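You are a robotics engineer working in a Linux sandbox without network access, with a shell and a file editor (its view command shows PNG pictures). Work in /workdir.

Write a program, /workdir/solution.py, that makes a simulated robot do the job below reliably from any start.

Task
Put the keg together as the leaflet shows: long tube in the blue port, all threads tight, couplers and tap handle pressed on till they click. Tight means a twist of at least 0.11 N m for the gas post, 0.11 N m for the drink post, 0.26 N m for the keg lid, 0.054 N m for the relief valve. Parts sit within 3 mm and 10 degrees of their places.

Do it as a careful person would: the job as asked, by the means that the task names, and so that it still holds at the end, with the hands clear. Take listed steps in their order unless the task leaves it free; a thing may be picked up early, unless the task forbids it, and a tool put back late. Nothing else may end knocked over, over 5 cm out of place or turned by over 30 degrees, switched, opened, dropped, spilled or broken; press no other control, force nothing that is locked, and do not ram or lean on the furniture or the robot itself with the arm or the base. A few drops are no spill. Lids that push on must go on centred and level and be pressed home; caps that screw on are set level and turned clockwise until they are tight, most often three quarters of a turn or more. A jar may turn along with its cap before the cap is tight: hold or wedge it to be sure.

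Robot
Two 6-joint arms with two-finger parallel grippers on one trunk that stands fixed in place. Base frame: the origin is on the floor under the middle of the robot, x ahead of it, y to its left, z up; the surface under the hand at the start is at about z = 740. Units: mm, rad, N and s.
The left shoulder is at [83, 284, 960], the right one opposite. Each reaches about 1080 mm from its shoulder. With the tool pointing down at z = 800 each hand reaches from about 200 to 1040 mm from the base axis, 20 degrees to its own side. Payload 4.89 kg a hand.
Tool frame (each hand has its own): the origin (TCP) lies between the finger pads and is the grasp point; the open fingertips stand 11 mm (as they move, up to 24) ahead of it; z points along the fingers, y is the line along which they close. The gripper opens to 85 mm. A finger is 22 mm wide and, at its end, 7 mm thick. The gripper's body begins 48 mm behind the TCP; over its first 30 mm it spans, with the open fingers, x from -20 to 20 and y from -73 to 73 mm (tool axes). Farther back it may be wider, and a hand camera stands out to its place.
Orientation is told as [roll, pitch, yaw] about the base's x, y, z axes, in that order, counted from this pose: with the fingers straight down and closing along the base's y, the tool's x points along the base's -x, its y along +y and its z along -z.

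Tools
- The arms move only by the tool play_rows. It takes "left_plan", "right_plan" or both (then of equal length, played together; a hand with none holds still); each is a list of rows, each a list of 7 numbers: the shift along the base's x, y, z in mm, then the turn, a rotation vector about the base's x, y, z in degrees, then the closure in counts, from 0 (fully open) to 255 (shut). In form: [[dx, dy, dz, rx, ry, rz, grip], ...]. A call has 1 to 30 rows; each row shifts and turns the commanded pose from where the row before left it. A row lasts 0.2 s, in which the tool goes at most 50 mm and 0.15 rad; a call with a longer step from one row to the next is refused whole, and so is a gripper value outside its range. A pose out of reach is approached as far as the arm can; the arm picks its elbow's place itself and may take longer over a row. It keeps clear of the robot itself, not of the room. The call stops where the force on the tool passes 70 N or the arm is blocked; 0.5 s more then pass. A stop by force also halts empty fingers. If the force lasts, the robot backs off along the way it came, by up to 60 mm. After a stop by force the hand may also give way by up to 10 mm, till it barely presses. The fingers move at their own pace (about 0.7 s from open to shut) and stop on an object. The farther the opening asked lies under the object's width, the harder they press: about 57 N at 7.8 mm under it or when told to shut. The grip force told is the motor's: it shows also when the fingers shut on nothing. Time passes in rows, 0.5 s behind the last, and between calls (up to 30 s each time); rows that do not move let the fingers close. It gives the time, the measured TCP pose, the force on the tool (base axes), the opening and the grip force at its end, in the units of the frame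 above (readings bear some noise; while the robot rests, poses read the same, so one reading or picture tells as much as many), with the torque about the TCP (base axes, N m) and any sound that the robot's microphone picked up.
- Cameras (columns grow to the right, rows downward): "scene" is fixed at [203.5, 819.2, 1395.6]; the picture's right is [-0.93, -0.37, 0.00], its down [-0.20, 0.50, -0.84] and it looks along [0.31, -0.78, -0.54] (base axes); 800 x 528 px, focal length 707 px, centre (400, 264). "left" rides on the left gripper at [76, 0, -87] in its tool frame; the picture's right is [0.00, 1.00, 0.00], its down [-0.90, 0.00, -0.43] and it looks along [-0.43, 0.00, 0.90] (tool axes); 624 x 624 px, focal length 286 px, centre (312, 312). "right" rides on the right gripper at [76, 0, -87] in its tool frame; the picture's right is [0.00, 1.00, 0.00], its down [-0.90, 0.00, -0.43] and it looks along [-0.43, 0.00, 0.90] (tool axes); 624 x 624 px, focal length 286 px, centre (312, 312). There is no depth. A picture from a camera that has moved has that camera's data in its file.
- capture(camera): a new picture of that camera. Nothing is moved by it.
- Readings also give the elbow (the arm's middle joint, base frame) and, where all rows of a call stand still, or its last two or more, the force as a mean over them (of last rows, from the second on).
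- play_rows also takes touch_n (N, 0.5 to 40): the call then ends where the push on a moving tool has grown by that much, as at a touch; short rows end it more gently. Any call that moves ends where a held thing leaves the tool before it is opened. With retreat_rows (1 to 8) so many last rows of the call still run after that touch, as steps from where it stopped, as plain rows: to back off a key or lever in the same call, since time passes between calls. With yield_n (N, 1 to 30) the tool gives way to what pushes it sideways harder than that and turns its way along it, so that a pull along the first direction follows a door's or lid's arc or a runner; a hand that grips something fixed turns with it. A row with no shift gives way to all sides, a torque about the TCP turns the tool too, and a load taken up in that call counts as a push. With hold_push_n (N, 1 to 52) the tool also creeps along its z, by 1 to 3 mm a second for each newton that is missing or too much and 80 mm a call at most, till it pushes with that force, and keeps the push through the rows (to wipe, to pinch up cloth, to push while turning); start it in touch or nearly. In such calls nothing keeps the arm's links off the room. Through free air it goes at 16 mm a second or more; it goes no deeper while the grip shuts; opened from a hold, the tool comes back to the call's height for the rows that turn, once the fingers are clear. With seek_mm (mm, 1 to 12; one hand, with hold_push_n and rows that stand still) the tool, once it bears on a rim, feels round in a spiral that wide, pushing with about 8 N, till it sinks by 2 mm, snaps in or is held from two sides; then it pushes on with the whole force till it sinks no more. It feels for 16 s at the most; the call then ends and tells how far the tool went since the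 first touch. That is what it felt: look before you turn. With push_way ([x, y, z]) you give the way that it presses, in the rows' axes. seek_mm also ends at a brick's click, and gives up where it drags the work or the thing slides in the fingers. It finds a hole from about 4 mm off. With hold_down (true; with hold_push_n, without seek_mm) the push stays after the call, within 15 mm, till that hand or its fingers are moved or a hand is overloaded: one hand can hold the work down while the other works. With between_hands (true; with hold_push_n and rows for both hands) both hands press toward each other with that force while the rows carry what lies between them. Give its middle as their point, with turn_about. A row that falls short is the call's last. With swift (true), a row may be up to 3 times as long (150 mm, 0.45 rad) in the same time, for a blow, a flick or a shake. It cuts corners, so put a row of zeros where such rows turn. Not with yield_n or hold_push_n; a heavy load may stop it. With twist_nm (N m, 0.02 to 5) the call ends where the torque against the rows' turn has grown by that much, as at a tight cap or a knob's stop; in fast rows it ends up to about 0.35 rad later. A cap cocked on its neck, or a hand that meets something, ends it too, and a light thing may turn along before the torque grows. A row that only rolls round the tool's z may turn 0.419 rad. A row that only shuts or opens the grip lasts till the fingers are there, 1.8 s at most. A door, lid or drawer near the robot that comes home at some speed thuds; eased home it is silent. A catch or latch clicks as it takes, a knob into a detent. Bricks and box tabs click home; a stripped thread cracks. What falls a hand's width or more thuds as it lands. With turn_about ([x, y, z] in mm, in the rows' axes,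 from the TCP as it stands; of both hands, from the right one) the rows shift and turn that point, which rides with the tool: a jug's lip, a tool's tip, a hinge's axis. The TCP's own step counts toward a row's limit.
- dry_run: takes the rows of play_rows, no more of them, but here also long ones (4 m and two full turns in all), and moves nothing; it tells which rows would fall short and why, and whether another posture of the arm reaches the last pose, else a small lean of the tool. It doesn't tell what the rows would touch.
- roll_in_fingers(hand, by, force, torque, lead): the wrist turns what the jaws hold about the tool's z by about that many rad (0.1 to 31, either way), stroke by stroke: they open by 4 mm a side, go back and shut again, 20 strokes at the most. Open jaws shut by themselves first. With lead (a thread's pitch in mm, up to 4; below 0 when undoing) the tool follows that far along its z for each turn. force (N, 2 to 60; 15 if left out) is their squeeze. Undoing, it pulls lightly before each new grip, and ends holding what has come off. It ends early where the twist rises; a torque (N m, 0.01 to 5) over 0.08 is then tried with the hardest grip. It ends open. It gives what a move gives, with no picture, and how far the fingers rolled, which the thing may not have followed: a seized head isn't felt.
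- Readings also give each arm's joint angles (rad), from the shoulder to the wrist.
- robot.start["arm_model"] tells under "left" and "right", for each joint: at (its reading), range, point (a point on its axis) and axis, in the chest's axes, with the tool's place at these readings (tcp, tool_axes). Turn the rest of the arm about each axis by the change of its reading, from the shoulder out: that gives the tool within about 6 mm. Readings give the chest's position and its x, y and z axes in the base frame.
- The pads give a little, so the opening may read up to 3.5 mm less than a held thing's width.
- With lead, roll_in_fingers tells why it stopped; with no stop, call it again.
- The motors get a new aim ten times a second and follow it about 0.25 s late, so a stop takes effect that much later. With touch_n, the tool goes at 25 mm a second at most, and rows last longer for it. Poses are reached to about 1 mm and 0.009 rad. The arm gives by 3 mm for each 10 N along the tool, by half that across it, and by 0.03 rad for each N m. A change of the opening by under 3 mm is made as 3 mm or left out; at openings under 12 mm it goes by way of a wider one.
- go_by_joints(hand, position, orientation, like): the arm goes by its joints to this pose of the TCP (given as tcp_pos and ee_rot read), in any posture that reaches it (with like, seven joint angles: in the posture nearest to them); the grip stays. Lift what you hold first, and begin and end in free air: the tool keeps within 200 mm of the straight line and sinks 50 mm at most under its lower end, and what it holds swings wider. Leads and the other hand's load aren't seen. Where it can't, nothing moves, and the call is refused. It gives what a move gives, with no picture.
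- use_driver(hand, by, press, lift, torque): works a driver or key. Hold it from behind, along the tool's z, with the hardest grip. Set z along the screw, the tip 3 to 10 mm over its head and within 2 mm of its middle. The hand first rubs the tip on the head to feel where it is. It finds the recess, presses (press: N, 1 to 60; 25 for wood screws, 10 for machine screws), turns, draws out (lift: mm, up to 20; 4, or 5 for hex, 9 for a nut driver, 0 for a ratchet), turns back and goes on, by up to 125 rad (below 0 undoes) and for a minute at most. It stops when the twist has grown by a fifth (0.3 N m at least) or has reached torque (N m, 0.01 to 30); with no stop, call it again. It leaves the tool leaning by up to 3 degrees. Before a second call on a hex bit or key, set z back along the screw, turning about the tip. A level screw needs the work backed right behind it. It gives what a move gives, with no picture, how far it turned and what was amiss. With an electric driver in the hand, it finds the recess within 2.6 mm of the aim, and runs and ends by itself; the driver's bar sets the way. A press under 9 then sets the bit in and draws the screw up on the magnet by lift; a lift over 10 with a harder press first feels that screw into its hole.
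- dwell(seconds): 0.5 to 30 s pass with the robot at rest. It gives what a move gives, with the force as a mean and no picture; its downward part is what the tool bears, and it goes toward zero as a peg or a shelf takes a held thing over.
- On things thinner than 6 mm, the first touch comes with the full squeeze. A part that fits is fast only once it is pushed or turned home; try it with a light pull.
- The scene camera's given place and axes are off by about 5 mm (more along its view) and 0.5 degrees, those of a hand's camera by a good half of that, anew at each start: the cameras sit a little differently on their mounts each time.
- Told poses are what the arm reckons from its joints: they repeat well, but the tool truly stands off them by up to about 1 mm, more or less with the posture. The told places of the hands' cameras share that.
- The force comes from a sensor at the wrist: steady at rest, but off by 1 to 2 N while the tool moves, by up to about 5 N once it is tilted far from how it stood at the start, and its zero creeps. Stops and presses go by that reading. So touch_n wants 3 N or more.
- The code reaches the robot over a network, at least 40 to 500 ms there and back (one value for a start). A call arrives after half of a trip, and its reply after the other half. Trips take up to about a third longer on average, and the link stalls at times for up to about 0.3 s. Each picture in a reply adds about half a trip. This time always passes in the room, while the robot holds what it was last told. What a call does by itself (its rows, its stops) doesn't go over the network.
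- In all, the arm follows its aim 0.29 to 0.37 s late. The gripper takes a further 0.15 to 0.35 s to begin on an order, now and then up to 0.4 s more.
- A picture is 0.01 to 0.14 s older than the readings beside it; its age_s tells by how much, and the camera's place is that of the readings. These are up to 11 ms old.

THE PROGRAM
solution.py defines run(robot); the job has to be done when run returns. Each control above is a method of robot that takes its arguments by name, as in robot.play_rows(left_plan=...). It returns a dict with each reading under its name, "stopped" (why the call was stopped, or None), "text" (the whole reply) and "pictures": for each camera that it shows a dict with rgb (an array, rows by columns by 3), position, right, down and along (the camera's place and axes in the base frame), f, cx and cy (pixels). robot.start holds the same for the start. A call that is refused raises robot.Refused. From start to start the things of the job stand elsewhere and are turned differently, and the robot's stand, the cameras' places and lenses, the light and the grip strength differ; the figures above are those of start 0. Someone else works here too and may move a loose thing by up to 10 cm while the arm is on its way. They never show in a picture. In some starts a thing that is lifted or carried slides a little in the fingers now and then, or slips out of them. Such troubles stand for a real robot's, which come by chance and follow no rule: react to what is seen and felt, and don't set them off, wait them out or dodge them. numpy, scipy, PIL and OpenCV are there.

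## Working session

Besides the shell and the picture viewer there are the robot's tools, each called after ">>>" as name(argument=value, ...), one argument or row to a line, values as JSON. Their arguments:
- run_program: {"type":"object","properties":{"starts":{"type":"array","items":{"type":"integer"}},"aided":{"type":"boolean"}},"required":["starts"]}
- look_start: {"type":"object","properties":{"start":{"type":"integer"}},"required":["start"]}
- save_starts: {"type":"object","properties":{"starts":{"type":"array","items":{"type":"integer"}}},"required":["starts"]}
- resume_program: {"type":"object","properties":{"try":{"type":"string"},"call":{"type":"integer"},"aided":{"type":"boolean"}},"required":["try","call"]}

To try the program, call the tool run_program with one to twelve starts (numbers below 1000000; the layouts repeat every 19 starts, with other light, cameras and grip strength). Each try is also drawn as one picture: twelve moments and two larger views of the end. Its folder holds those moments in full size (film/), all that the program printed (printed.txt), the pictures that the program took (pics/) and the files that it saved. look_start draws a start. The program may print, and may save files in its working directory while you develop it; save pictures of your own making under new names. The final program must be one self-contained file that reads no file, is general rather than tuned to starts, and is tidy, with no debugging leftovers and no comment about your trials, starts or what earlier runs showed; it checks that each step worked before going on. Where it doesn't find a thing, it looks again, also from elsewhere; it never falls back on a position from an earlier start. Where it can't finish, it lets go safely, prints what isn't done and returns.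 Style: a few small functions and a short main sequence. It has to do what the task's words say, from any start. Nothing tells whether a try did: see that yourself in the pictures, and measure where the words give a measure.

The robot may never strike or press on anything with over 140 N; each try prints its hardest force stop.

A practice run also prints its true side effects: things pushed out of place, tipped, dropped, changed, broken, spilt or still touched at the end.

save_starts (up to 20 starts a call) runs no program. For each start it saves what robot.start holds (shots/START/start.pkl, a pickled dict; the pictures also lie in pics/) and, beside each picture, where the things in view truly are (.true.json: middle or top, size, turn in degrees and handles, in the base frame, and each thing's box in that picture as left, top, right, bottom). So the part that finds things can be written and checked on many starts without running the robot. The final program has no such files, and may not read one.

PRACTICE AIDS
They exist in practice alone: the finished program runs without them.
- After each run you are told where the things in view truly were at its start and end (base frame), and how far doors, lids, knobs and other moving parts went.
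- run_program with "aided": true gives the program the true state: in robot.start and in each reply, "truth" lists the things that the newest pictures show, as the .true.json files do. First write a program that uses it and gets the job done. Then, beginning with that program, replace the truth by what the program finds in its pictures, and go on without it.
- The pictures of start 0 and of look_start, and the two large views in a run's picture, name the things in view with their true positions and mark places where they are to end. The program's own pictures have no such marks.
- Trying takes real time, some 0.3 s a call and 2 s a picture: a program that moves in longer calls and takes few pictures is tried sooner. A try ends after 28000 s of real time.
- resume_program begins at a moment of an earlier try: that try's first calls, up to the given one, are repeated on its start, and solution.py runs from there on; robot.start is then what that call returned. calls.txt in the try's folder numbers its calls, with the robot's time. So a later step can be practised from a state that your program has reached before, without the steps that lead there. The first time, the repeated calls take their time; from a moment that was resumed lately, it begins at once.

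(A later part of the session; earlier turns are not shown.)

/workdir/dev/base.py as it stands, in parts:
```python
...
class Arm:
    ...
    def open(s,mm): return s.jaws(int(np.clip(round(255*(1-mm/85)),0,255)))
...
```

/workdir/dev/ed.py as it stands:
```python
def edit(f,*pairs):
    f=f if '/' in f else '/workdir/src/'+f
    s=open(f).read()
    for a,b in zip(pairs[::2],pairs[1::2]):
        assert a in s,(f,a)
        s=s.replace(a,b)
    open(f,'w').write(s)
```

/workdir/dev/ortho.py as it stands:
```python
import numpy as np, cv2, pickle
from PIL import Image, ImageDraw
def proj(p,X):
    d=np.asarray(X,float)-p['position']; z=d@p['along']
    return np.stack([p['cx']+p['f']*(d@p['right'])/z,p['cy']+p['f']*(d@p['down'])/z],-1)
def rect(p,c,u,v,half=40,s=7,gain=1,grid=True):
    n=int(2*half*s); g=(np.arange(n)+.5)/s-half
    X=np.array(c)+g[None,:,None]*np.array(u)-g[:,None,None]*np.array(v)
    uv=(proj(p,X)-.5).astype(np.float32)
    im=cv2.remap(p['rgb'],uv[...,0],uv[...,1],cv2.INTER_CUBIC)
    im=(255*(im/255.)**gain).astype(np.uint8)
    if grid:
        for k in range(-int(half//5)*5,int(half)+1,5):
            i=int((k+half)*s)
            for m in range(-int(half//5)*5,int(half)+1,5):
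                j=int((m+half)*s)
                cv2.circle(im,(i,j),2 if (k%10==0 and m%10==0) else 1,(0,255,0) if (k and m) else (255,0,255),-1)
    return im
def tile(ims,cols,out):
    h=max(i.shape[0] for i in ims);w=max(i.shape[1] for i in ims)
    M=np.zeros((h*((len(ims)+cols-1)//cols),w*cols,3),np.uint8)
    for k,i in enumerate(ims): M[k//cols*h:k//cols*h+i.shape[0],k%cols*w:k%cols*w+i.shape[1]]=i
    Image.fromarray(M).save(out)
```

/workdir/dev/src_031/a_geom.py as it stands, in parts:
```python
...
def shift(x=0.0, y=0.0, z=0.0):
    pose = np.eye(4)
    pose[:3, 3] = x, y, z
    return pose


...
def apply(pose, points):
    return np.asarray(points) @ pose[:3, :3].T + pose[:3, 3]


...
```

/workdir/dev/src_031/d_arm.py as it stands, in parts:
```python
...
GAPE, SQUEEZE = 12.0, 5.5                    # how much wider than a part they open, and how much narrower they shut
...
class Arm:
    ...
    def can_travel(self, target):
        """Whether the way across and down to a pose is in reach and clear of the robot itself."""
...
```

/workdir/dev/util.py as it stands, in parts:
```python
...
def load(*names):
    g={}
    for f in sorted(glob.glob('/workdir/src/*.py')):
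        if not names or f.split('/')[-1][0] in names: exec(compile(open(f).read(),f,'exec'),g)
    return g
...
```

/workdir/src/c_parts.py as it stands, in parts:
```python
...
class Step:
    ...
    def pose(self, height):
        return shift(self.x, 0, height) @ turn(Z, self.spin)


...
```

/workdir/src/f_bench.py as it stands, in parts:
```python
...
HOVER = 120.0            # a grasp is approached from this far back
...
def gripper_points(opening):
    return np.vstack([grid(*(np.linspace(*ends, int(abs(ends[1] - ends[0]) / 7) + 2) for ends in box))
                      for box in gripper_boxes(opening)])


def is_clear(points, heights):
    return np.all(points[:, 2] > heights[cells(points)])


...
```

```bash
cd /workdir; cat src/g_work.py
```

```text
# ---------------------------------------------------------------- fetching a part

def spot_again(part, view, loyalty):
    """Correct a part's pose from a close view.

    A lying part is taken to point another way than it seemed to if that suits the view better by more than `loyalty`.
    """
    kind, guesses = part.kind, [(loyalty, part.pose)]
    if abs(part.pose[2, 2]) < 0.9:
        guesses += [(0, laid(kind, rest, kind.mark(part.pose), heading(part.pose[:3, 2]) + yaw))
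                    for rest in kind.rests + kind.falls if abs(rest[2, 2]) < 0.9
                    for yaw in range(0, 360, 45 if kind.round else 180)]
    fits = []
    for bonus, guess in guesses:
        pose, agreement = refine_on_table(kind, guess, [view], (3, 3))
        fits.append((bonus + agreement + pointing(kind, pose, [view]), agreement, pose))
    _, agreement, part.pose = max(fits, key=lambda result: result[0])
    log("pre", kind, part.pose, agreement, view, fits)
    if agreement < SEEN:
        raise Trouble(f"the {kind.name} is not where it was seen")


def approach(arm, part, tool, width):
    """Bring the open fingers round a part, looking on the way.  Tells whether it lies as the grasp was planned for."""
    points, planned = skin(part.kind.shape, np.eye(4)), part.pose
    clear = apply(planned, points)[:, 2].max() - apply(tool, [0, 0, reach_of_tips(width)])[2] + 8
    arm.jaws(width + GAPE)
    arm.travel(tool @ shift(z=-HOVER))
    for back in (HOVER, clear + 35, clear, 0):
        goal = part.pose @ inv(planned) @ tool
        arm.lower(raised(goal, tool[2, 3] - goal[2, 3]) @ shift(z=-back), part.kind.name)
        spot_again(part, arm.look(), 0.01 if back == HOVER else 0.15)
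        if norm(apply(part.pose, points) - apply(planned, points), axis=1).max() > 7:
            arm.move(tool @ shift(z=-HOVER))
            return False
    return True


def grasp(arm, part, pose, width):
    """Close the fingers on a part that is at this pose; they draw it to their middle."""
    arm.jaws(width - SQUEEZE)
    log("grasp", part.kind, arm)
    if not arm.grips() or arm.width > width + 3:
        raise Trouble(f"the fingers missed the {part.kind.name}")
    part.arm, part.grip = arm, inv(arm.pose) @ pose
    part.grip[1, 3] -= apply(part.grip, [0, 0, part.kind.length / 2])[1] + part.kind.wall


def elsewhere(bench, kind, pose):
    """A part's pose moved to other spots on the table, the freest first."""
    middle = kind.mark(pose)
    return [shift(*(spot - middle)[:2]) @ pose for spot in bench.free_spots(skin(kind.shape, pose) - middle)]


def put_down(bench, part, poses):
    """Set a held part on the table, at the first of these poses at which its arm has room, or else where it was."""
    arm, heights = part.arm, spread_out(bench.heights(but=part), 3)
    for pose in poses:
        tool = raised(pose, 3) @ inv(part.grip)
        hand = apply(tool, gripper_points(round(arm.width + GAPE)))
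        if is_clear(hand, heights) and arm_is_clear(arm, tool, heights) and arm.can_travel(tool):
            part.pose = pose
            break
    arm.travel(raised(part.pose, 45) @ inv(part.grip))
    arm.feel(raised(part.pose, -10) @ inv(part.grip), 4, pace=2)
    part.arm = None
    arm.withdraw()


def make_room(bench, part):
    """Move a part that cannot be taken properly to where there is more room, and turn it towards upright."""
    choice = choose(bench, part, pinches)
    if choice is None:
        raise Trouble(f"there is no room for a hand at the {part.kind.name}")
    arm, tool, width = choice
    if approach(arm, part, tool, width):
        arm.jaws(width - SQUEEZE)
        while arm.squeeze < 15 and arm.counts < 255:
            arm.jaws(arm.width - SQUEEZE)
        log("grasp", part.kind, arm)
        if not arm.grips():
            raise Trouble(f"the fingers missed the {part.kind.name}")
        part.arm, part.grip = arm, inv(arm.pose) @ part.pose
        poses = elsewhere(bench, part.kind, righted(part.kind, part.pose, arm.pose))
        arm.move(arm.pose @ shift(z=-30), pace=15)
        put_down(bench, part, poses)


def pick_up(bench, part):
    """Lift a part off the table."""
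    bench.duds.append(copy.copy(part))
    for _ in range(6):
        bench.park()
        choice = choose(bench, part, grasps)
        if choice is None:
            make_room(bench, part)
            continue
        arm, tool, width = choice
        if approach(arm, part, tool, width):
            grasp(arm, part, part.pose, width)
            bench.duds.pop()
            return arm.move(raised(arm.pose, 30), pace=15)
    raise Trouble(f"the {part.kind.name} does not stay in one place")


def check_grip(part, views, slide=2.0):
    """See how the part sits in the fingers, where it may have turned or slid by about so far."""
    arm, kind = part.arm, part.kind
    pads = [0, 0, reach_of_tips(arm.width) - 5]

    def grip(x):
        return shift(*x[:3]) @ about(pads, turn(Y, x[3]) @ turn(X, x[4])) @ part.grip @ turn(Z, x[5])

    x, agreement = search(kind.shape, views, lambda x, view: inv(view.camera) @ arm.pose @ grip(x),
                          [2, 1, slide + 0.01, 1 + slide, kind.sway + 0.01, 0.01 if kind.round else 4],
                          (2, 1.5, 1.5 * slide, 3 * slide, kind.sway))
    log("held", part, x, agreement, views[-1], grip(x))
    if agreement < SEEN or not arm.grips():
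        raise Trouble(f"the {kind.name} is not in the fingers as it should be")
    part.grip = grip(x)


def hand_over(bench, step, part):
    """Pass a part that is held from the side to the other hand, which takes it by its top."""
    kind, giver = part.kind, part.arm
    taker, spot = bench.other(giver), bench.free_spots()[0]
    taker.jaws(kind.top[1] + GAPE)
    offer = shift(*spot[:2], CRUISE) @ turn(Z, 90 * taker.side) @ turn(Y, 45)
    offer = offer @ turn(Z, -heading(inv(part.grip)[:3, 2]))
    giver.move(raised(giver.pose, CRUISE - giver.pose[2, 3]))
    giver.move(offer @ inv(part.grip))
    check_grip(part, [giver.look()])
    pose = giver.pose @ part.grip
    ways = [way for way in takings(kind, part.grip) if taker.solve(pose @ way) is not None
            and taker.solve(seat(bench, step, inv(way), step.rests)) is not None]
    if not ways:
        raise Trouble(f"the other hand cannot take the {kind.name}")
    way = min(ways, key=lambda way: (pose @ way)[0, 0])
    clear, views = kind.length - kind.top[0] + 6, []
    taker.move(pose @ way @ shift(z=-clear - 100))
    for aside, back in ((45, clear + 50), (0, clear)):
        taker.move(pose @ way @ shift(-aside, 0, -back))
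        views.append(taker.look())
    pose, agreement = refine(kind.shape, pose, views, [1.5, 1.5, 1.5, 0.02, 0.02, 0.02], (2.5, 2.5, 2.5))
    log("offer", kind, step_between(giver.pose @ part.grip, pose), agreement, views[-1], pose)
    if agreement < SEEN:
        raise Trouble(f"the {kind.name} is not seen in the fingers")
    taker.move(pose @ way @ shift(z=-clear))
    taker.lower(pose @ way, kind.name)
    grasp(taker, part, pose, kind.top[1])
    part.pose = tool_down(spot) @ part.grip
    part.pose[2, 3] = TABLE
    giver.withdraw()


def let_go(bench):
    """Take the hands away, and put what one of them holds back on the table."""
    held = {part.arm: part for part in bench.loose if part.arm and part.arm.grips()}
    for arm in bench.arms:
        if arm not in held:
            arm.withdraw()
    for part in held.values():
        put_down(bench, part, [part.pose, *elsewhere(bench, part.kind, part.pose)])


# ---------------------------------------------------------------- putting it on the keg

def seat(bench, step, grip, height):
    """The tool's pose that holds a step's part over its place, with its foot at this height."""
    pose = bench.keg @ step.pose(height)
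    if not step.kind.spouted:
        pose = pose @ turn(Z, -heading(-(pose @ inv(grip))[:3, 0]))
    return pose @ inv(grip)


def follow_keg(bench, views, screen=()):
    """Correct the keg's pose from close views."""
    keg, agreement = refine([*bench.built, *screen], bench.keg, views, [2, 2, 0.01, 1e-4, 1e-4, 0.02],
                            (2.5, 2.5, 0, 0, 0, 0.06))
    log("keg", step_between(bench.keg, keg), agreement)
    if agreement < KEG_SEEN:
        raise Trouble("the keg is not where it was seen")
    bench.keg = keg


def hover(bench, step, part, slide):
    """Hold the part over a step's place and look at both."""
    part.arm.travel(seat(bench, step, part.grip, step.meets + 15), 0)
    view = part.arm.look()
    check_grip(part, [view], slide)
    pose = spun(part.kind, part.arm.pose @ part.grip, [view])
    part.grip = inv(part.arm.pose) @ pose
    view.ignore(skin(part.kind.shape, pose))
    follow_keg(bench, [view])


def plumb(bench, step, part):
    """Set a part that hangs far out of the fingers upright over its place.

    The other hand looks from the side, with the keg as its measure.
    """
    arm, helper = part.arm, bench.other(part.arm)
    helper.jaws(85)
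    helper.travel(tilted([arm.pose[0, 3], arm.pose[1, 3] + 135 * helper.side, CRUISE], -90 * helper.side, -40, 0))
    for slide in (2, 1):
        view = helper.look()
        for box in gripper_boxes(arm.width):
            view.ignore(apply(arm.pose, grid(*box)))
        keg, agreement = refine(bench.built, bench.keg, [view], [2, 2, 1, 1e-4, 1e-4, 0.01], (2.5, 2.5))
        log("side", step_between(bench.keg, keg), agreement)
        view.camera = bench.keg @ inv(keg) @ view.camera
        check_grip(part, [arm.look(), view], slide)
        arm.move(seat(bench, step, part.grip, step.meets + 15))
    helper.park()


def touch_off(bench, step, part):
    """Touch the keg's flat top with the part's foot, which tells how far the part reaches out of the fingers."""
    arm, aside = part.arm, shift(*bench.keg[:3, :3] @ [-step.x, -58 if step.spin < 0 else 58, 0])
    arm.travel(aside @ seat(bench, step, part.grip, step.meets + 15), 0)
    arm.lower(aside @ seat(bench, step, part.grip, KEG_TOP + 12), "keg")
    if not arm.feel(aside @ seat(bench, step, part.grip, KEG_TOP - 10), 4, pace=2):
        raise Trouble(f"the {part.kind.name} does not touch the keg")
    gap = (arm.pose @ part.grip)[2, 3] - TABLE - KEG_TOP
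    log("gap", gap)
    part.grip = shift(z=gap) @ part.grip


def peck(bench, step, part):
    """Feel down to the part's rest; where it catches on a rim, try a little to each side.  Tells whether it is in."""
    arm, height = part.arm, step.meets + 2
    for radius, angle in [(0, 0), *itertools.product((0.9, 1.8), (0, 180, 60, 240, 120, 300))]:
        aside = shift(*apply(turn(Z, angle), radius * X))
        arm.move(aside @ seat(bench, step, part.grip, height + 2), pace=10)
        arm.feel(aside @ seat(bench, step, part.grip, step.rests - 2), 4, pace=2)
        height = (arm.pose @ part.grip)[2, 3] - TABLE
        log("down", step, arm.pose @ part.grip, bench)
        if height < step.rests + (4.5 if part.kind.wall or part.kind.sway else 3):
            return True
    return False


def set_down(bench, step, part):
    """Lower the part on to its place till it rests there, and let go."""
    arm, kind = part.arm, part.kind
    arm.travel(seat(bench, step, part.grip, step.meets + 15))
    for _ in range(2):
        hover(bench, step, part, 2)
        if kind.sway:
            plumb(bench, step, part)
        elif kind.shape[0].outline[:, 0].max() < 20:
            touch_off(bench, step, part)
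            hover(bench, step, part, 0)
        if peck(bench, step, part):
            arm.jaws(kind.top[1] + GAPE)
            bench.seated = placed(kind.shape, step.pose(step.rests), drawn=False)
            return bench.loose.remove(part)
    raise Trouble(f"the {kind.name} does not go into its place")


def inspect(bench, arm, step, height):
    """Look from two sides whether a step's part stands in its place at this height.  Gives its pose on the keg."""
    kind, views = step.kind, []
    top = TABLE + step.rests + kind.length
    for yaw in (0, 90 * arm.side):
        arm.travel(tool_down([*apply(bench.keg, [step.x, 0, 0])[:2], top + 45], yaw), 0)
        views.append(arm.look())
    follow_keg(bench, views, placed(kind.shape, step.pose(height), drawn=False))
    shape, spin = kind.shape + placed(bench.built, inv(step.pose(height)), drawn=False), 0 if kind.round else 0.3
    pose, agreement = refine(shape, bench.keg @ step.pose(height), views,
                             [1, 1, 3, 0.02, 0.02, spin + 1e-3], (0, 0, 3, 0, 0, spin))
    pose = spun(kind, pose, views)
    miss = step_between(step.pose(height), inv(bench.keg) @ pose)
    log("inspect", step, miss, agreement, views, shape, pose, bench)
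    if agreement < SEEN and not bench.fast:
        bench.seated = []
    if agreement < SEEN or norm(miss[:2]) > 3 or pose[2, 2] < 0.99:
        raise Trouble(f"the {kind.name} does not sit in its place")
    return inv(bench.keg) @ pose


def screw(bench, arm, step, height):
    """Turn a part from this height down its thread.  The lid stops short of the end, lest it take the keg along."""
    kind, pitch, tool = step.kind, step.thread[0], seat(bench, step, inv(from_above(step.kind)), height)
    arm.travel(raised(tool, kind.length - kind.top[0] + 6), 0)
    arm.lower(tool, kind.name)
    angle = 2 * np.pi * (height - step.home) / pitch + (-0.7 if kind is KEG_LID else 12)
    while angle > 0.3:
        reply = arm.read(arm.robot.roll_in_fingers(hand=arm.name, by=float(angle), force=25, torque=0.08, lead=pitch))
        angle -= reply["fingers rolled"]
        if reply["fingers rolled"] < 0.1 or reply["stopped"] and kind is not KEG_LID:
            break
    arm.jaws(kind.top[1] + GAPE)


def tighten(bench, arm, step):
    """Twist a part slowly while pressing the keg down; tells whether it has borne well over what counts as tight."""
    kind, enough, rest = step.kind, 1.3 * step.thread[1] + 0.025, [[0, 0, 0, 0, 0, 0, 255]] * 3
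    arm.lower(seat(bench, step, inv(from_above(kind)), step.home), kind.name)
    arm.read(arm.robot.dwell(seconds=0.5))
    slack = arm.torque
    arm.jaws(0)
    arm.play([[0, 0, -1.5, 0, 0, 0, 255]] * 2 + rest)
    for _ in range(70):
        arm.play([[0, 0, 0, 0, 0, -min(1.2, 11 * step.thread[1]), 255]] + rest)
        tight = arm.torque - slack > enough
        log("tw", kind.name, arm.torque - slack, tight)
        if tight:
            break
    arm.jaws(kind.top[1] + GAPE)
    return tight


def swivel(bench, arm, step, pose):
    """Turn a part that rests on the keg at this pose till its spout points the way it should."""
    kind, goal = step.kind, bench.keg @ step.pose(pose[2, 3])
    way = min((from_above(kind, yaw) for yaw in (0, 180)), key=lambda way: (goal @ way)[0, 0])
    tool = goal @ turn(Z, heading(pose[:3, 0]) - step.spin) @ way
    arm.travel(raised(tool, kind.length - kind.top[0] + 6), 0)
    arm.lower(tool, kind.name)
    arm.jaws(kind.top[1] - SQUEEZE)
    arm.move(goal @ way)
    arm.jaws(kind.top[1] + GAPE)


def press(bench, arm, step):
    """Press a part with the shut fingertips; tells whether it clicked."""
    top = tool_down(apply(bench.keg, [step.x, 0, step.rests + step.kind.length + reach_of_tips(0)]))
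    arm.travel(raised(top, 10), 0)
    arm.jaws(0)
    arm.sounds.clear()
    arm.feel(raised(top, -6), 4, pace=2)
    for _ in range(20):
        if "snap" in arm.sounds or arm.force[2] > 54:
            break
        arm.play([[0, 0, -0.75, 0, 0, 0, 255]] * 2 + [[0, 0, 0, 0, 0, 0, 255]] * 2)
    log("press", arm.force, arm.pose[2, 3] - top[2, 3])
    arm.move(raised(top, 15), pace=10)
    arm.jaws(step.kind.top[1] + GAPE)
    return "snap" in arm.sounds


def bring(bench, step):
    """Fetch a step's part and set it on the keg, unless it is there.  Gives the arm that is to go on with it."""
    part = next((part for part in bench.loose if part.kind is step.kind), None)
    if bench.seated or part is None:
        return bench.arms[int(apply(bench.keg, [step.x, 0, 0])[1] < 0)]
    pick_up(bench, part)
    if not stands(part.pose):
        hand_over(bench, step, part)
    set_down(bench, step, part)
    return part.arm


def fasten(bench, arm, step):
    """Screw or press a part home, if it needs that, and see that it is there."""
    pose = inspect(bench, arm, step, step.home if bench.fast else step.rests)
    for tries_left in (4, 3, 2, 1, 0):
        if bench.fast or step.home == step.rests:
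            break
        if not tries_left:
            raise Trouble(f"the {step.kind.name} does not {'get tight' if step.thread else 'click'}")
        if step.thread:
            screw(bench, arm, step, step.rests if pose[2, 3] > step.rests - 1.2 else max(pose[2, 3], step.home))
            bench.fast = tighten(bench, arm, step)
        elif step.kind.spouted and abs(heading(pose[:3, 0]) - step.spin) > 3.5:
            swivel(bench, arm, step, pose)
        else:
            bench.fast = press(bench, arm, step)
        pose = inspect(bench, arm, step, step.home)
    if abs(pose[2, 3] - step.home) > 2.8:
        bench.seated, bench.fast = [], False
        raise Trouble(f"the {step.kind.name} is not home")
    bench.built += placed(step.kind.shape, shift(step.x, 0, step.home) @ turn(Z, heading(pose[:3, 0])))
    bench.seated, bench.fast = [], False


def run(robot):
    bench, to_do = Bench(robot), list(STEPS)
    for attempt in range(ATTEMPTS + 1):
        try:
            let_go(bench)
            if not to_do or attempt == ATTEMPTS:
                break
            bench.survey([step.kind for step in to_do[bool(bench.seated):]], attempt)
            while to_do:
                fasten(bench, bring(bench, to_do[0]), to_do[0])
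                to_do.pop(0)
        except (Trouble, robot.Refused) as trouble:
            print("Trouble:", trouble)
            log("trouble", str(trouble))
    print("Not done: " + ", ".join(step.kind.name for step in to_do) if to_do else "The keg is put together.")
```

```bash
cd /workdir; cat runs/034_start79/printed.txt | head -60; cat dev/seeat.py; ls runs/034_start79/pics | grep scene
```

```text
Trouble: dropped
Trouble: the lid is not where it was seen
The keg is put together.
# crops of the pictures that look best on a point: seeat.py run x y z from_pic to_pic [n] [half]
from util import *
from PIL import Image, ImageDraw
run=sys.argv[1]; p=np.array(list(map(float,sys.argv[2:5]))); a,b=int(sys.argv[5]),int(sys.argv[6]); N=int(sys.argv[7]) if len(sys.argv)>7 else 8
H=float(sys.argv[8]) if len(sys.argv)>8 else 70
L=[]
for f in glob.glob(f'/workdir/runs/{run}/pics/*.json'):
    n=int(f.split('/')[-1].split('_')[0])
    if 'true' in f or 'scene' in f or not a<=n<=b: continue
    c=json.load(open(f)); d=p-c['position']; z=d@c['along']
    if z<30: continue
    u,v=c['cx']+c['f']*(d@c['right'])/z,c['cy']+c['f']*(d@c['down'])/z
    if 40<u<584 and 40<v<380: L.append((np.linalg.norm(d),n,f,u,v,c['f']*H/z))
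L=sorted(sorted(L)[:N],key=lambda x:x[1]); M=Image.new('RGB',(320*4,320*((len(L)+3)//4)))
for k,(d,n,f,u,v,h) in enumerate(L):
    im=Image.open(f[:-4]+'png').convert('RGB').crop((u-h,v-h,u+h,v+h)).resize((320,320),Image.BICUBIC)
    ImageDraw.Draw(im).text((3,3),f.split('/')[-1],fill=(255,0,255)); M.paste(im,(k%4*320,k//4*320))
M.save('/tmp/see.jpg',quality=88)
000_scene.json
000_scene.png
178_scene.json
178_scene.png
215_scene.json
215_scene.png
424_scene.json
424_scene.png
```

View /workdir/runs/034_start79/film.png

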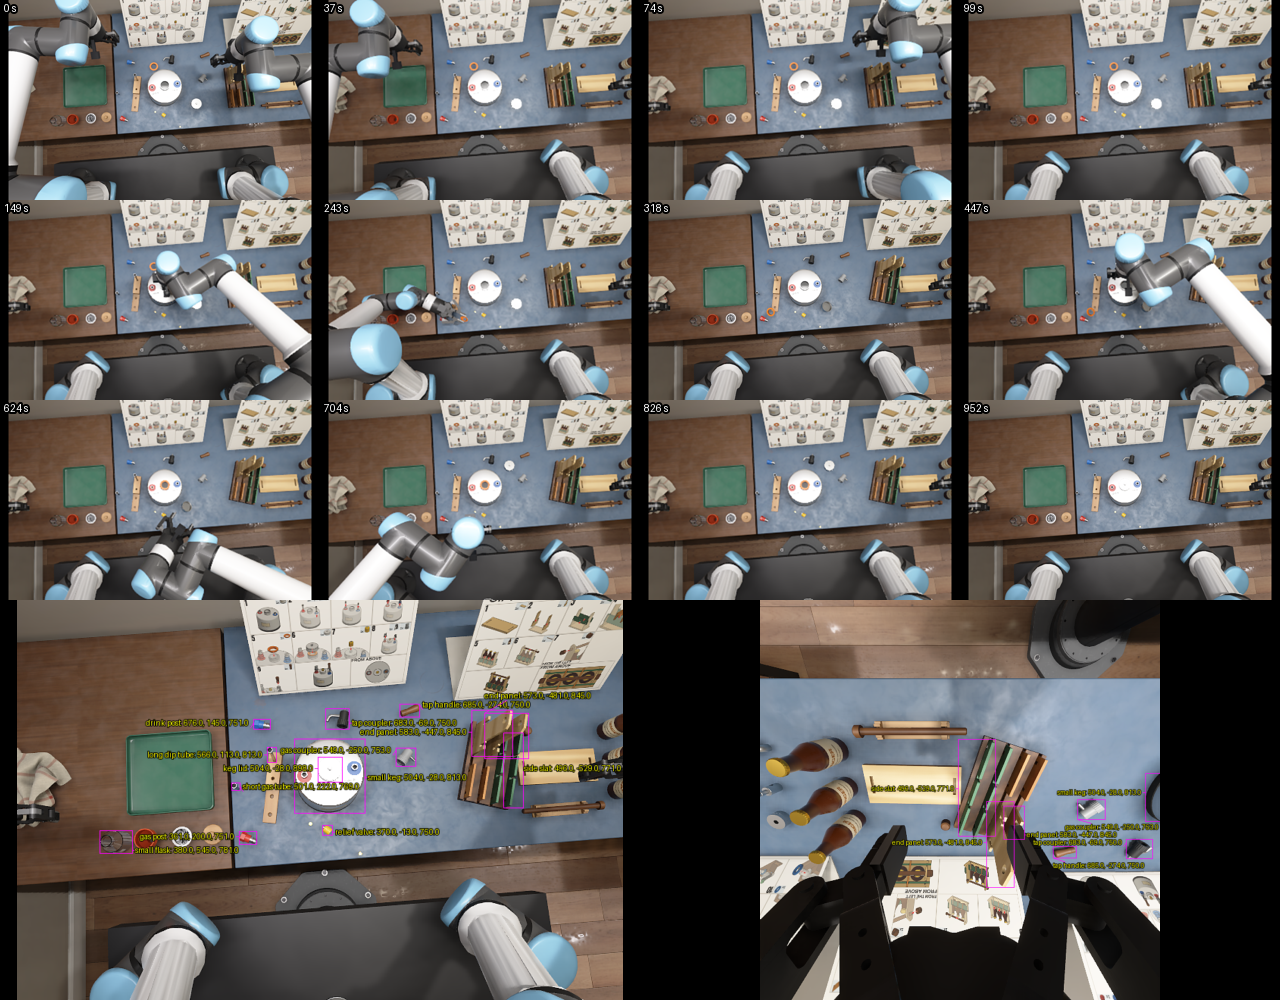

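```bash
cd /workdir; sed -n 148,185p runs/034_start79/calls.txt | cut -c1-260; ls runs/034_start79/pics | grep png | awk -F_ '$1>=175 && $1<=220' | tr '\n' ' '
```

```text
148 261.8 s play_rows
149 262.1 s capture
150 262.6 s dry_run
151 263.9 s play_rows
152 268.6 s play_rows
153 269.6 s play_rows
154 271.5 s play_rows
155 272.5 s play_rows
156 272.6 s capture
157 275.9 s play_rows
158 276.0 s capture
159 278.5 s play_rows
160 278.6 s capture
161 280.7 s play_rows
162 280.8 s capture
163 282.5 s play_rows
164 283.6 s play_rows
165 283.9 s dry_run
166 286.1 s play_rows
167 287.0 s play_rows
168 293.8 s play_rows
169 295.6 s play_rows
170 296.6 s play_rows
171 297.5 s play_rows
172 299.5 s play_rows
173 300.5 s play_rows
174 301.4 s play_rows
175 301.5 s capture
176 303.1 s play_rows
177 305.7 s dwell
178 306.9 s play_rows
179 308.9 s play_rows
180 315.6 s play_rows
181 316.6 s play_rows
182 317.6 s play_rows
183 317.9 s capture
184 321.1 s play_rows
185 321.1 s capture
178_scene.png 185_right.png 187_right.png 190_right.png 192_right.png 206_right.png 215_scene.png 217_left.png 
```

```bash
cd /workdir; cat dev/y_common.py dev/y2.py | head -120; cat dev/mont.py; cat dev/why.py; cat dev/util.py
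```

```text
import pickle,time,traceback
from PIL import Image
np.set_printoptions(precision=2,suppress=True,linewidth=200)
TRUTH={}
NAMES={'long tube':'long dip tube','short tube':'short gas tube','poppet':'sprung poppet','gasket':'neck gasket','lid':'keg lid'}
def note(r):
    t=r.get('truth')
    if isinstance(t,dict): t=t.get('things',t)
    seen={}
    for x in t or []: seen.setdefault(x['name'],[]).append(x)
    for n,l in seen.items():
        if n=='sprung poppet' and len(l)==1 and n in TRUTH:
            old=TRUTH[n]; TRUTH[n]=l+[o for o in old if norm(np.subtract(o['centre'],l[0]['centre']))>15][:1]
        else: TRUTH[n]=l
PICS=[]
import builtins
LOG=open('log.txt','w')
def say(*a): builtins.print(*a,file=LOG,flush=True)
class Spy:
    def __init__(s,r): s.r=r; s.start=r.start; s.Refused=r.Refused; s.n=0; s.t=0; s.w={'left':85,'right':85}; note(r.start)
    def __getattr__(s,k):
        def f(**a):
            r=getattr(s.r,k)(**a); s.n+=1; note(r); s.t=r.get('t',s.t); s.w={h:r.get(h+'_gripper_width',s.w[h]) for h in s.w}
            extra=[l for l in r['text'].split('\n') if not l.startswith(('left_','right_','t:','chest','left joints','right joints','truth','pictures','hardest press'))]
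            if k=='capture': PICS.append((s.n,a['camera'],None,s.w.get(a['camera'])))
            elif extra and 'changed by as much as was asked' not in extra[0] or len(extra)>1: say('   #%d'%s.n,k,*[e[:300] for e in extra])
            return r
        return f
NP=[0]
def overlay(view,shape,pose,tag,half=80,s=3,gain=.7):
    pose=inv(view.camera)@pose
    pts,t=visible_edges(shape,inv(pose)[:3,3],3.5*np.linalg.norm(pose[:3,3])/view.focal)
    if not len(pts): return
    uv=view.pixels(apply(pose,pts)); c=(uv.min(0)+uv.max(0))/2
    M=np.array([[s,0,half*s-c[0]*s],[0,s,half*s-c[1]*s]],float)
    im=cv2.warpAffine(view.rgb,M,(2*half*s,2*half*s),flags=cv2.INTER_CUBIC)
    im=(255*(im/255.)**gain).astype(np.uint8)
    ok=sample(view.usable,uv[None])[0]>0
    for p,k in zip(uv,ok): cv2.circle(im,tuple(np.round((p-c+half)*s).astype(int)),1,(0,255,0) if k else (255,0,255),-1)
    NP[0]+=1; Image.fromarray(im).save('o%03d_%s.jpg'%(NP[0],tag.replace(' ','_')),quality=88)
def true_error(kind,pose):
    p=skin(kind.shape,pose); c=(p.min(0)+p.max(0))/2
    l=TRUTH.get(NAMES.get(kind.name,kind.name),[])
    return min((np.subtract(t['centre'],c) for t in l),key=norm,default=np.full(3,np.nan))
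RB=[None]; FITS=[]
def tr(kind,bench=None,at=None):
    l=TRUTH.get(NAMES.get(kind.name,kind.name),[])
    if not l: return 'none'
    t=l[0] if at is None else min(l,key=lambda t:norm(np.subtract(t['centre'],at)))
    return 'T %s z%s tilt %s yaw %s'%(np.round(apply(inv(bench.keg),t['centre'])[:2],1) if bench else t['centre'],np.subtract(t['foot_top_z'],740),t['tilt'],t['yaw'])
TW=[]
_init=View.__init__
def _v(s,p): _init(s,p); s.rgb=p['rgb']
View.__init__=_v
def deg(x): return np.array(x)*[1,1,1,57.3,57.3,57.3]
def log(tag,*a):
    if tag=="found": a=(a[0],a[1]); say("   tilts",[round(np.degrees(np.arccos(np.clip(q[2,2],-1,1)))) for m,q in a[1][:3]],tr(a[0])) if a[0].foot is None else 0
    if tag=="tw":
        TW.append(a[1])
        if a[2] or len(TW)==70: log('twist',a[0],len(TW),TW[-12:]); TW.clear()
        return
    p=lambda *x: say('#%d t%d'%(RB[0].n,RB[0].t),tag,*x)
    if tag=='found':
        k,f=a; p(k.name,[(round(float(m),3),round(float(norm(true_error(k,q))))) if np.isfinite(true_error(k,q)[0]) else round(float(m),3) for m,q in f[:3]])
    elif tag=='pre':
        k,pose,s,v,fits=a; FITS.append((RB[0].n,'table',k.name,[RB[0].n],pose)); p(k.name,'%.2f'%s,true_error(k,pose),'margin %.2f'%(max(r[0] for r in fits)-max([r[0] for r in fits if r[2][:3,2]@pose[:3,2]<.8],default=0))); overlay(v,k.shape,pose,'pre_'+k.name)
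    elif tag=='grasp': p(a[0].name,a[1].name,'w',a[1].width,'gf',a[1].squeeze,'lean %.0f'%np.degrees(np.arccos(-a[1].pose[2,2])))
    elif tag=='held':
        part,x,s,v,g=a; FITS.append((RB[0].n,'held',part.kind.name,[RB[0].n],part.arm.pose@g,part.arm.pose,part.grip)); p(part.kind.name,x,'%.2f'%s,true_error(part.kind,part.arm.pose@g),'tilt %.1f'%np.degrees(np.arccos((part.arm.pose@g)[2,2])),tr(part.kind,None,part.arm.pose[:3,3])); overlay(v,part.kind.shape,part.arm.pose@g,'held_'+part.kind.name)
    elif tag=='offer':
        k,d,s,v,pose=a; p(k.name,deg(d),'%.2f'%s,true_error(k,pose)); overlay(v,k.shape,pose,'offer_'+k.name)
    elif tag in('keg','side'): p(deg(a[0])[[0,1,2,5] if tag=='side' else [0,1,5]],'%.2f'%a[1])
    elif tag in('down','seek'): p(a[0].kind.name,apply(inv(a[2].keg),a[1][:3,3])-[a[0].x,0,a[0].rests])
    elif tag=='inspect':
        st,d,s,V,shape,pose,b=a; FITS.append((RB[0].n,'keg',st.kind.name,[q[0] for q in PICS[-2:]],pose,b.keg,STEPS.index(st))); p(st.kind.name,deg(d),'%.2f'%s,tr(st.kind,b,pose[:3,3]))
        for v in V: overlay(v,shape,pose,'insp_'+st.kind.name)
    else: p(*[np.round(x,3) if not isinstance(x,str) else x for x in a])
_run=run
def run(robot):
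    RB[0]=robot=Spy(robot)
    try: _run(robot)
    except Exception: print(traceback.format_exc()[-200:]); say(traceback.format_exc())
    pickle.dump(FITS,open('fits.pkl','wb'))
    pickle.dump((PICS,TRUTH,{k:v for k,v in robot.start.items() if k!='pictures'}),open('data.pkl','wb'))
import sys,glob
from PIL import Image, ImageDraw
# usage: mont out cols scale rot files...
out,cols,sc,rot=sys.argv[1],int(sys.argv[2]),float(sys.argv[3]),int(sys.argv[4])
fs=sys.argv[5:]
ims=[]
for f in fs:
    crop=None
    if ':' in f:
        f,c=f.split(':'); crop=tuple(int(x) for x in c.split(','))
    im=Image.open(f).convert('RGB')
    if crop: im=im.crop(crop)
    im=im.rotate(rot,expand=True); im=im.resize((int(im.width*sc),int(im.height*sc)),Image.LANCZOS)
    ImageDraw.Draw(im).text((3,3),f.split('/')[-1],fill=(255,0,255)); ims.append(im)
w=max(i.width for i in ims);h=max(i.height for i in ims)
M=Image.new('RGB',(w*cols,h*((len(ims)+cols-1)//cols)))
for k,i in enumerate(ims): M.paste(i,(k%cols*w,k//cols*h))
M.save(out)
import sys,re
run=sys.argv[1]; B=int(sys.argv[2]) if len(sys.argv)>2 else 4
L=[l.rstrip() for l in open(f'/workdir/runs/{run}/log.txt') if 'dry_run' not in l and ' cal ' not in l and 'hardest press' not in l]
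last=-1; kind=''
for i,l in enumerate(L):
    if ' trouble ' in l:
        m=re.search('(long tube|short tube|poppet|drink post|gas post|gasket|lid|relief valve|gas coupler|tap coupler|tap handle)',l); kind=m.group(1) if m else kind
        seg=[x for x in L[last+1:i+1] if ' found ' not in x or ' found '+kind in x]
        f=[x for x in seg if ' found ' in x]
        if 'dropped' in l: print(*[x[:150] for x in seg if 'DROP' in x],sep='\n')
        else: print(*[x[:150] for x in (f if len(seg)>B+1 else [])+seg[-B-1:]],sep='\n')
        last=i
import sys,pickle,glob,json,time
sys.path.insert(0,'/workdir/dev')
from ortho import tile,rect
import numpy as np
np.set_printoptions(precision=2,suppress=True,linewidth=160)
def load(*names):
    g={}
    for f in sorted(glob.glob('/workdir/src/*.py')):
        if not names or f.split('/')[-1][0] in names: exec(compile(open(f).read(),f,'exec'),g)
    return g
def overlay(g,view,shape,pose,half=60,s=4,gain=.7,centre=None):
    import cv2
    pts,t=g['visible_edges'](shape,g['inv'](pose)[:3,3],2.5*np.linalg.norm(pose[:3,3])/view.focal)
    uv=view.pixels(g['apply'](pose,pts)); c=(uv.min(0)+uv.max(0))/2 if centre is None else np.array(centre)
    M=np.array([[s,0,half*s-c[0]*s],[0,s,half*s-c[1]*s]],float)
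    im=cv2.warpAffine(view.rgb,M,(2*half*s,2*half*s),flags=cv2.INTER_CUBIC)
    im=(255*(im/255.)**gain).astype(np.uint8)
    ok=g['sample'](view.usable,uv[None])[0]>0
    for p,k in zip(uv,ok): cv2.circle(im,tuple(np.round((p-c+half)*s).astype(int)),1,(0,255,0) if k else (255,0,255),-1)
    return im
def datasets(): return sorted(glob.glob('/workdir/runs/00[89]_*/data.pkl'))
def dataset(g,f,calib=True):
    import os
    D,T=pickle.load(open(f,'rb')); V=[]
    for d in D:
        v=g['View'](d[2]); v.tool=g['shift'](*d[3]); v.tool[:3,:3]=d[4]; v.tag,v.hand=d[:2]; v.usable=g['beside_the_gripper'](v,d[5]); V.append(v)
    if calib:
        c=f.replace('data.pkl','cal.pkl')
        if not os.path.exists(c):
            k=[t for t in T if t['name']=='small keg'][0]; K=g['shift'](*k['centre'][:2],740)@g['turn'](g['Z'],k['yaw']); out={}
            for n in('left','right'):
                place=lambda x,v: g['inv'](v.camera@g['twist'](x[:6]))@K@g['twist']([x[6],x[7],0,0,0,x[8]])
                x,s=g['fit'](g['KEG'],[v for v in V if v.hand==n and v.tag=='keg'],place,[3,3,3,.006,.006,.006,5,5,.05],spans=(12,10,8,6,4,3,2,1.5,1.5))
                out[n]=g['twist'](x[:6])
            pickle.dump(out,open(c,'wb'))
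        cal=pickle.load(open(c,'rb'))
        for v in V: v.camera=v.camera@cal[v.hand]
    return V,T
def replay(g,f):
    """survey views of a y1 data file, calibrated (cached)"""
    import os
    P,T,S=pickle.load(open(f,'rb'))
    class Rb: start=S
    arms={n:g['Arm'](Rb,n) for n in('left','right')}; V={n:[] for n in arms}
    for n,cam,pic,rd in P:
        a=arms[cam]; v=g['View'](pic); M=np.eye(4); M[:3,:3]=g['Rotation'].from_matrix(np.array([[0,1,0],[-.9,0,-.43],[-.43,0,.9]]).T).as_matrix(); M[:3,3]=76,0,-87; a.pose=v.tool=v.camera@np.linalg.inv(M); v.hand=cam
        for box in g['gripper_boxes'](a.width)[:-2]: v.ignore(g['apply'](a.pose,g['grid'](*box)))
        V[cam].append(v)
    c=f.replace('data.pkl','cal.pkl')
    if not os.path.exists(c):
        k=T['small keg'][0]; K=g['shift'](*k['centre'][:2],740)@g['turn'](g['Z'],k['yaw']); out={}
        for n in V:
            place=lambda x,v: g['inv'](v.camera@g['twist'](x[:6]))@K@g['twist']([x[6],x[7],0,0,0,x[8]])
            x,s=g['fit'](g['KEG'],V[n][-5:],place,[3,3,3,.006,.006,.006,5,5,.05],g['WIDE'])
            out[n]=g['twist'](x[:6]),K@g['twist']([x[6],x[7],0,0,0,x[8]])
        pickle.dump(out,open(c,'wb'))
    cal=pickle.load(open(c,'rb')); far=[]
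    for n in V:
        arms[n].mount,arms[n].keg=cal[n]
        for v in V[n]: v.camera=v.camera@cal[n][0]
        far+=[g['study'](v) for v in V[n][:-5]]
    for v in far: v.ignore(g['skin'](g['KEG'][:1],cal['left'][1]))
    return far,T,arms
def shots(g,run,mounts=None):
    """all views of a y2 run by call number; calibrated from the first survey"""
    import os
    f=f'/workdir/runs/{run}/data.pkl'; P,T,S=pickle.load(open(f,'rb')); V={}
    M=np.eye(4); M[:3,:3]=g['Rotation'].from_matrix(np.array([[0,1,0],[-.9,0,-.43],[-.43,0,.9]]).T).as_matrix(); M[:3,3]=76,0,-87
    for n,cam,pic,rd in P:
        v=g['View'](pic); v.tool=v.camera@np.linalg.inv(M); v.hand=cam; v.n=n; v.width=rd.get('width',40) if isinstance(rd,dict) else rd; V[n]=v
        for box in g['gripper_boxes'](v.width)[:-2]: v.ignore(g['apply'](v.tool,g['grid'](*box)))
    L=list(V.values()); c=f.replace('data.pkl','cal.pkl')
    if not os.path.exists(c):
        out={}; K=g['find_keg']([g['study'](v) for v in L[:20]])
        for n,vs in (('left',L[20:25]),('right',L[25:30])):
            place=lambda x,v: g['inv'](v.camera@g['twist'](x[:6]))@K@g['twist']([x[6],x[7],0,0,0,x[8]])
            x,s=g['fit'](g['KEG'],vs,place,[3,3,3,.006,.006,.006,5,5,.05],g['WIDE'])
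            out[n]=g['twist'](x[:6]),K@g['twist']([x[6],x[7],0,0,0,x[8]])
        pickle.dump(out,open(c,'wb'))
    cal=pickle.load(open(c,'rb'))
    for v in L: v.camera=v.camera@cal[v.hand][0]
    return V,T,cal
```

```bash
cd /workdir/runs/034_start79/pics; python3 /workdir/dev/mont.py /tmp/m.jpg 3 0.75 0 178_scene.png 185_right.png 192_right.png 206_right.png 215_scene.png; python3 -c "
import json
for n in ['185_right','192_right','206_right']:
    c=json.load(open(n+'.json')); print(n,[round(x) for x in c['position']],c['along'],c['down'])
"
```

```text
185_right [328, -110, 945] [0.3363, -0.3405, -0.8781] [-0.6208, 0.6209, -0.4785]
192_right [397, -179, 875] [0.3359, -0.3403, -0.8783] [-0.6211, 0.621, -0.4781]
206_right [419, -216, 780] [-0.4827, 0.8343, 0.2662] [0.1333, -0.2304, 0.964]
```

View /tmp/m.jpg

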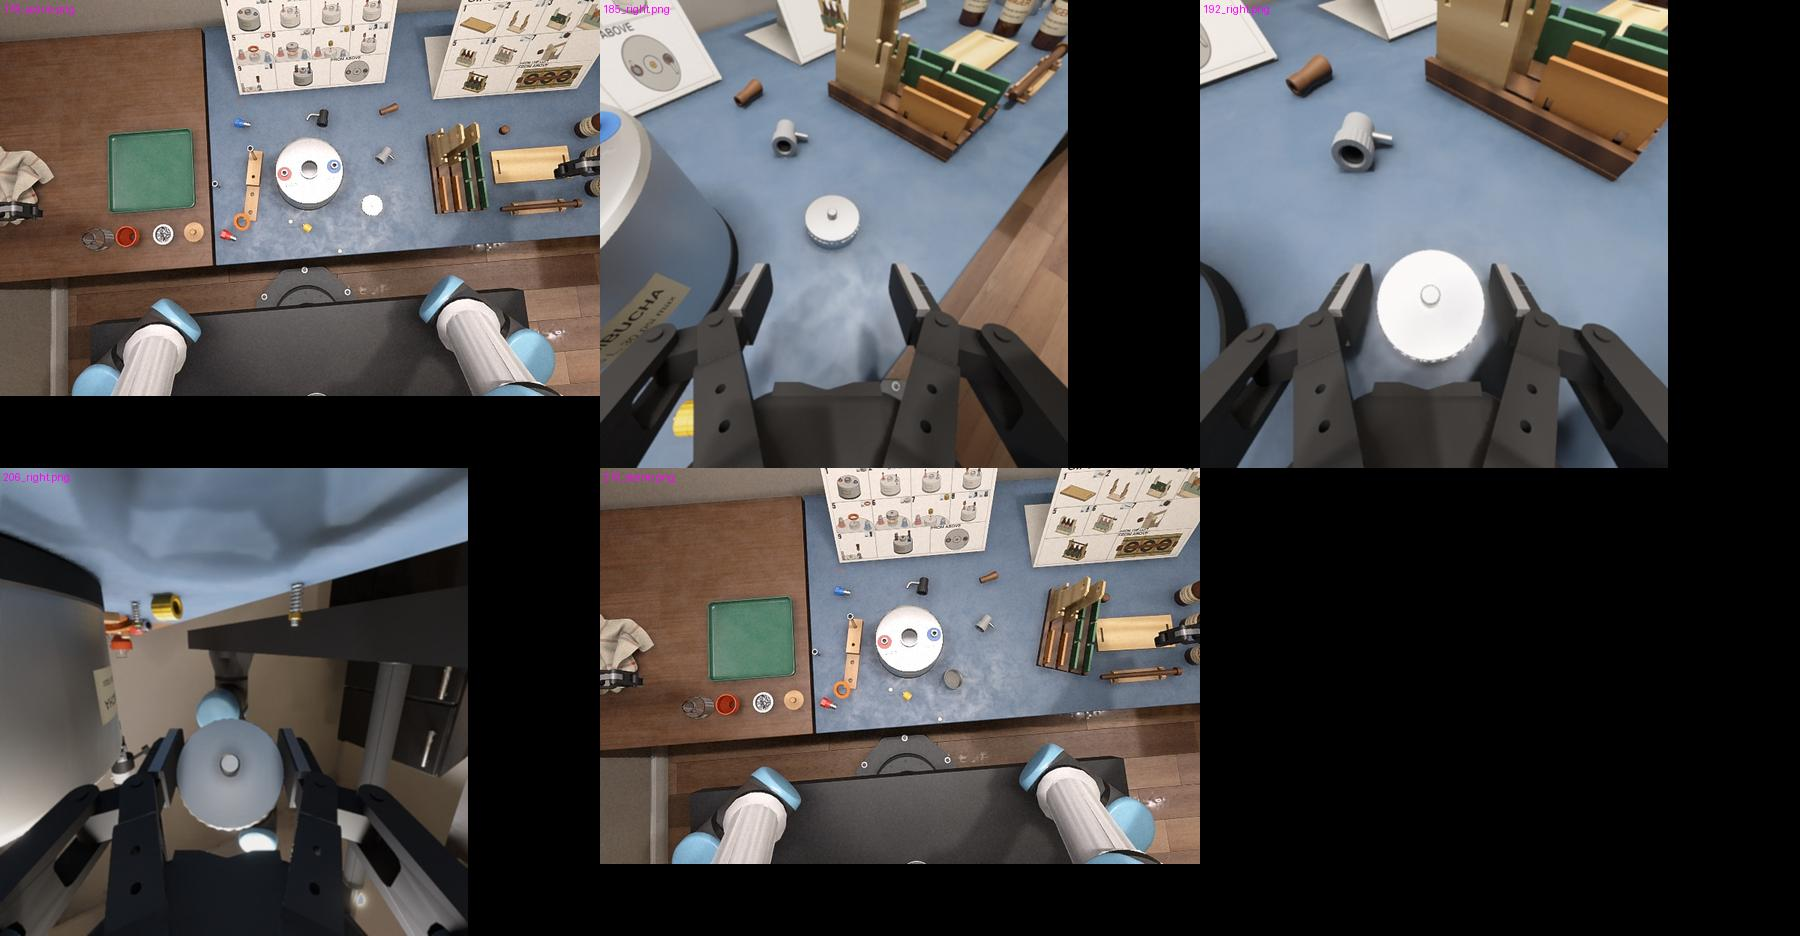

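```bash
cd /workdir; cat dev/ed.py; cat dev/py; cat dev/clean.sh; cat dev/build.sh; cat > /tmp/e.py <<'EOF'
from ed import edit
edit('f_bench',[('''def arm_is_clear(arm, pose, heights):''','''def swept(tool, width):
    """Points of the hand, open for this width, on its way along its fingers to a pose."""
    points = gripper_points(round(width + GAPE))
    return apply(tool, np.vstack([points - back * Z for back in (0, 40, 80, HOVER)]))


def arm_is_clear(arm, pose, heights):'''),
('''def from_above(kind, yaw=0, lean=0):''','''def can_come(arm, tool, heights):
    """Whether the arm has room to bring its hand along the fingers to a pose, and to draw it back."""
    return all(arm_is_clear(arm, tool @ shift(z=-back), heights) for back in (0, 60, HOVER)) and arm.can_travel(tool)


def from_above(kind, yaw=0, lean=0):'''),
('''        points = gripper_points(round(width + GAPE))
        hand = apply(tool, np.vstack([points - back * Z for back in (0, 40, 80, HOVER)]))
        sight = np.linspace(apply(tool, [0, 0, 35]), apply(tool, [76, 0, -87]), 30)
''','''        hand, sight = swept(tool, width), np.linspace(apply(tool, [0, 0, 35]), apply(tool, [76, 0, -87]), 30)
'''),
('''        if arm_is_clear(arm, tool, rooms[3]) and arm.can_travel(tool):''','''        if can_come(arm, tool, rooms[3]):''')])
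edit('g_work',[('''        hand = apply(tool, gripper_points(round(arm.width + GAPE)))
        if is_clear(hand, heights) and arm_is_clear(arm, tool, heights) and arm.can_travel(tool):''','''        if is_clear(swept(tool, arm.width), heights) and can_come(arm, tool, heights):''')])
EOF
head -20 dev/ed.py
```

```text
def edit(f,*pairs):
    f=f if '/' in f else '/workdir/src/'+f
    s=open(f).read()
    for a,b in zip(pairs[::2],pairs[1::2]):
        assert a in s,(f,a)
        s=s.replace(a,b)
    open(f,'w').write(s)
#!/bin/bash
cd /workdir/dev; PYTHONPATH=.:$PYTHONPATH exec python3 "$@"
#!/bin/bash
# the program without its log lines
cd /workdir; cat src/[a-g]_*.py | grep -v -E '^\s*log\(' > solution.py; python3 -m py_compile solution.py && wc -l solution.py; grep -n 'log(' solution.py | grep -v np.log
#!/bin/bash
# usage: build.sh letters [tail files...]
cd /workdir; L=$1; shift
cat $(ls src/[$L]_*.py) "$@" > solution.py; python3 -m py_compile solution.py && wc -l solution.py
def edit(f,*pairs):
    f=f if '/' in f else '/workdir/src/'+f
    s=open(f).read()
    for a,b in zip(pairs[::2],pairs[1::2]):
        assert a in s,(f,a)
        s=s.replace(a,b)
    open(f,'w').write(s)
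```

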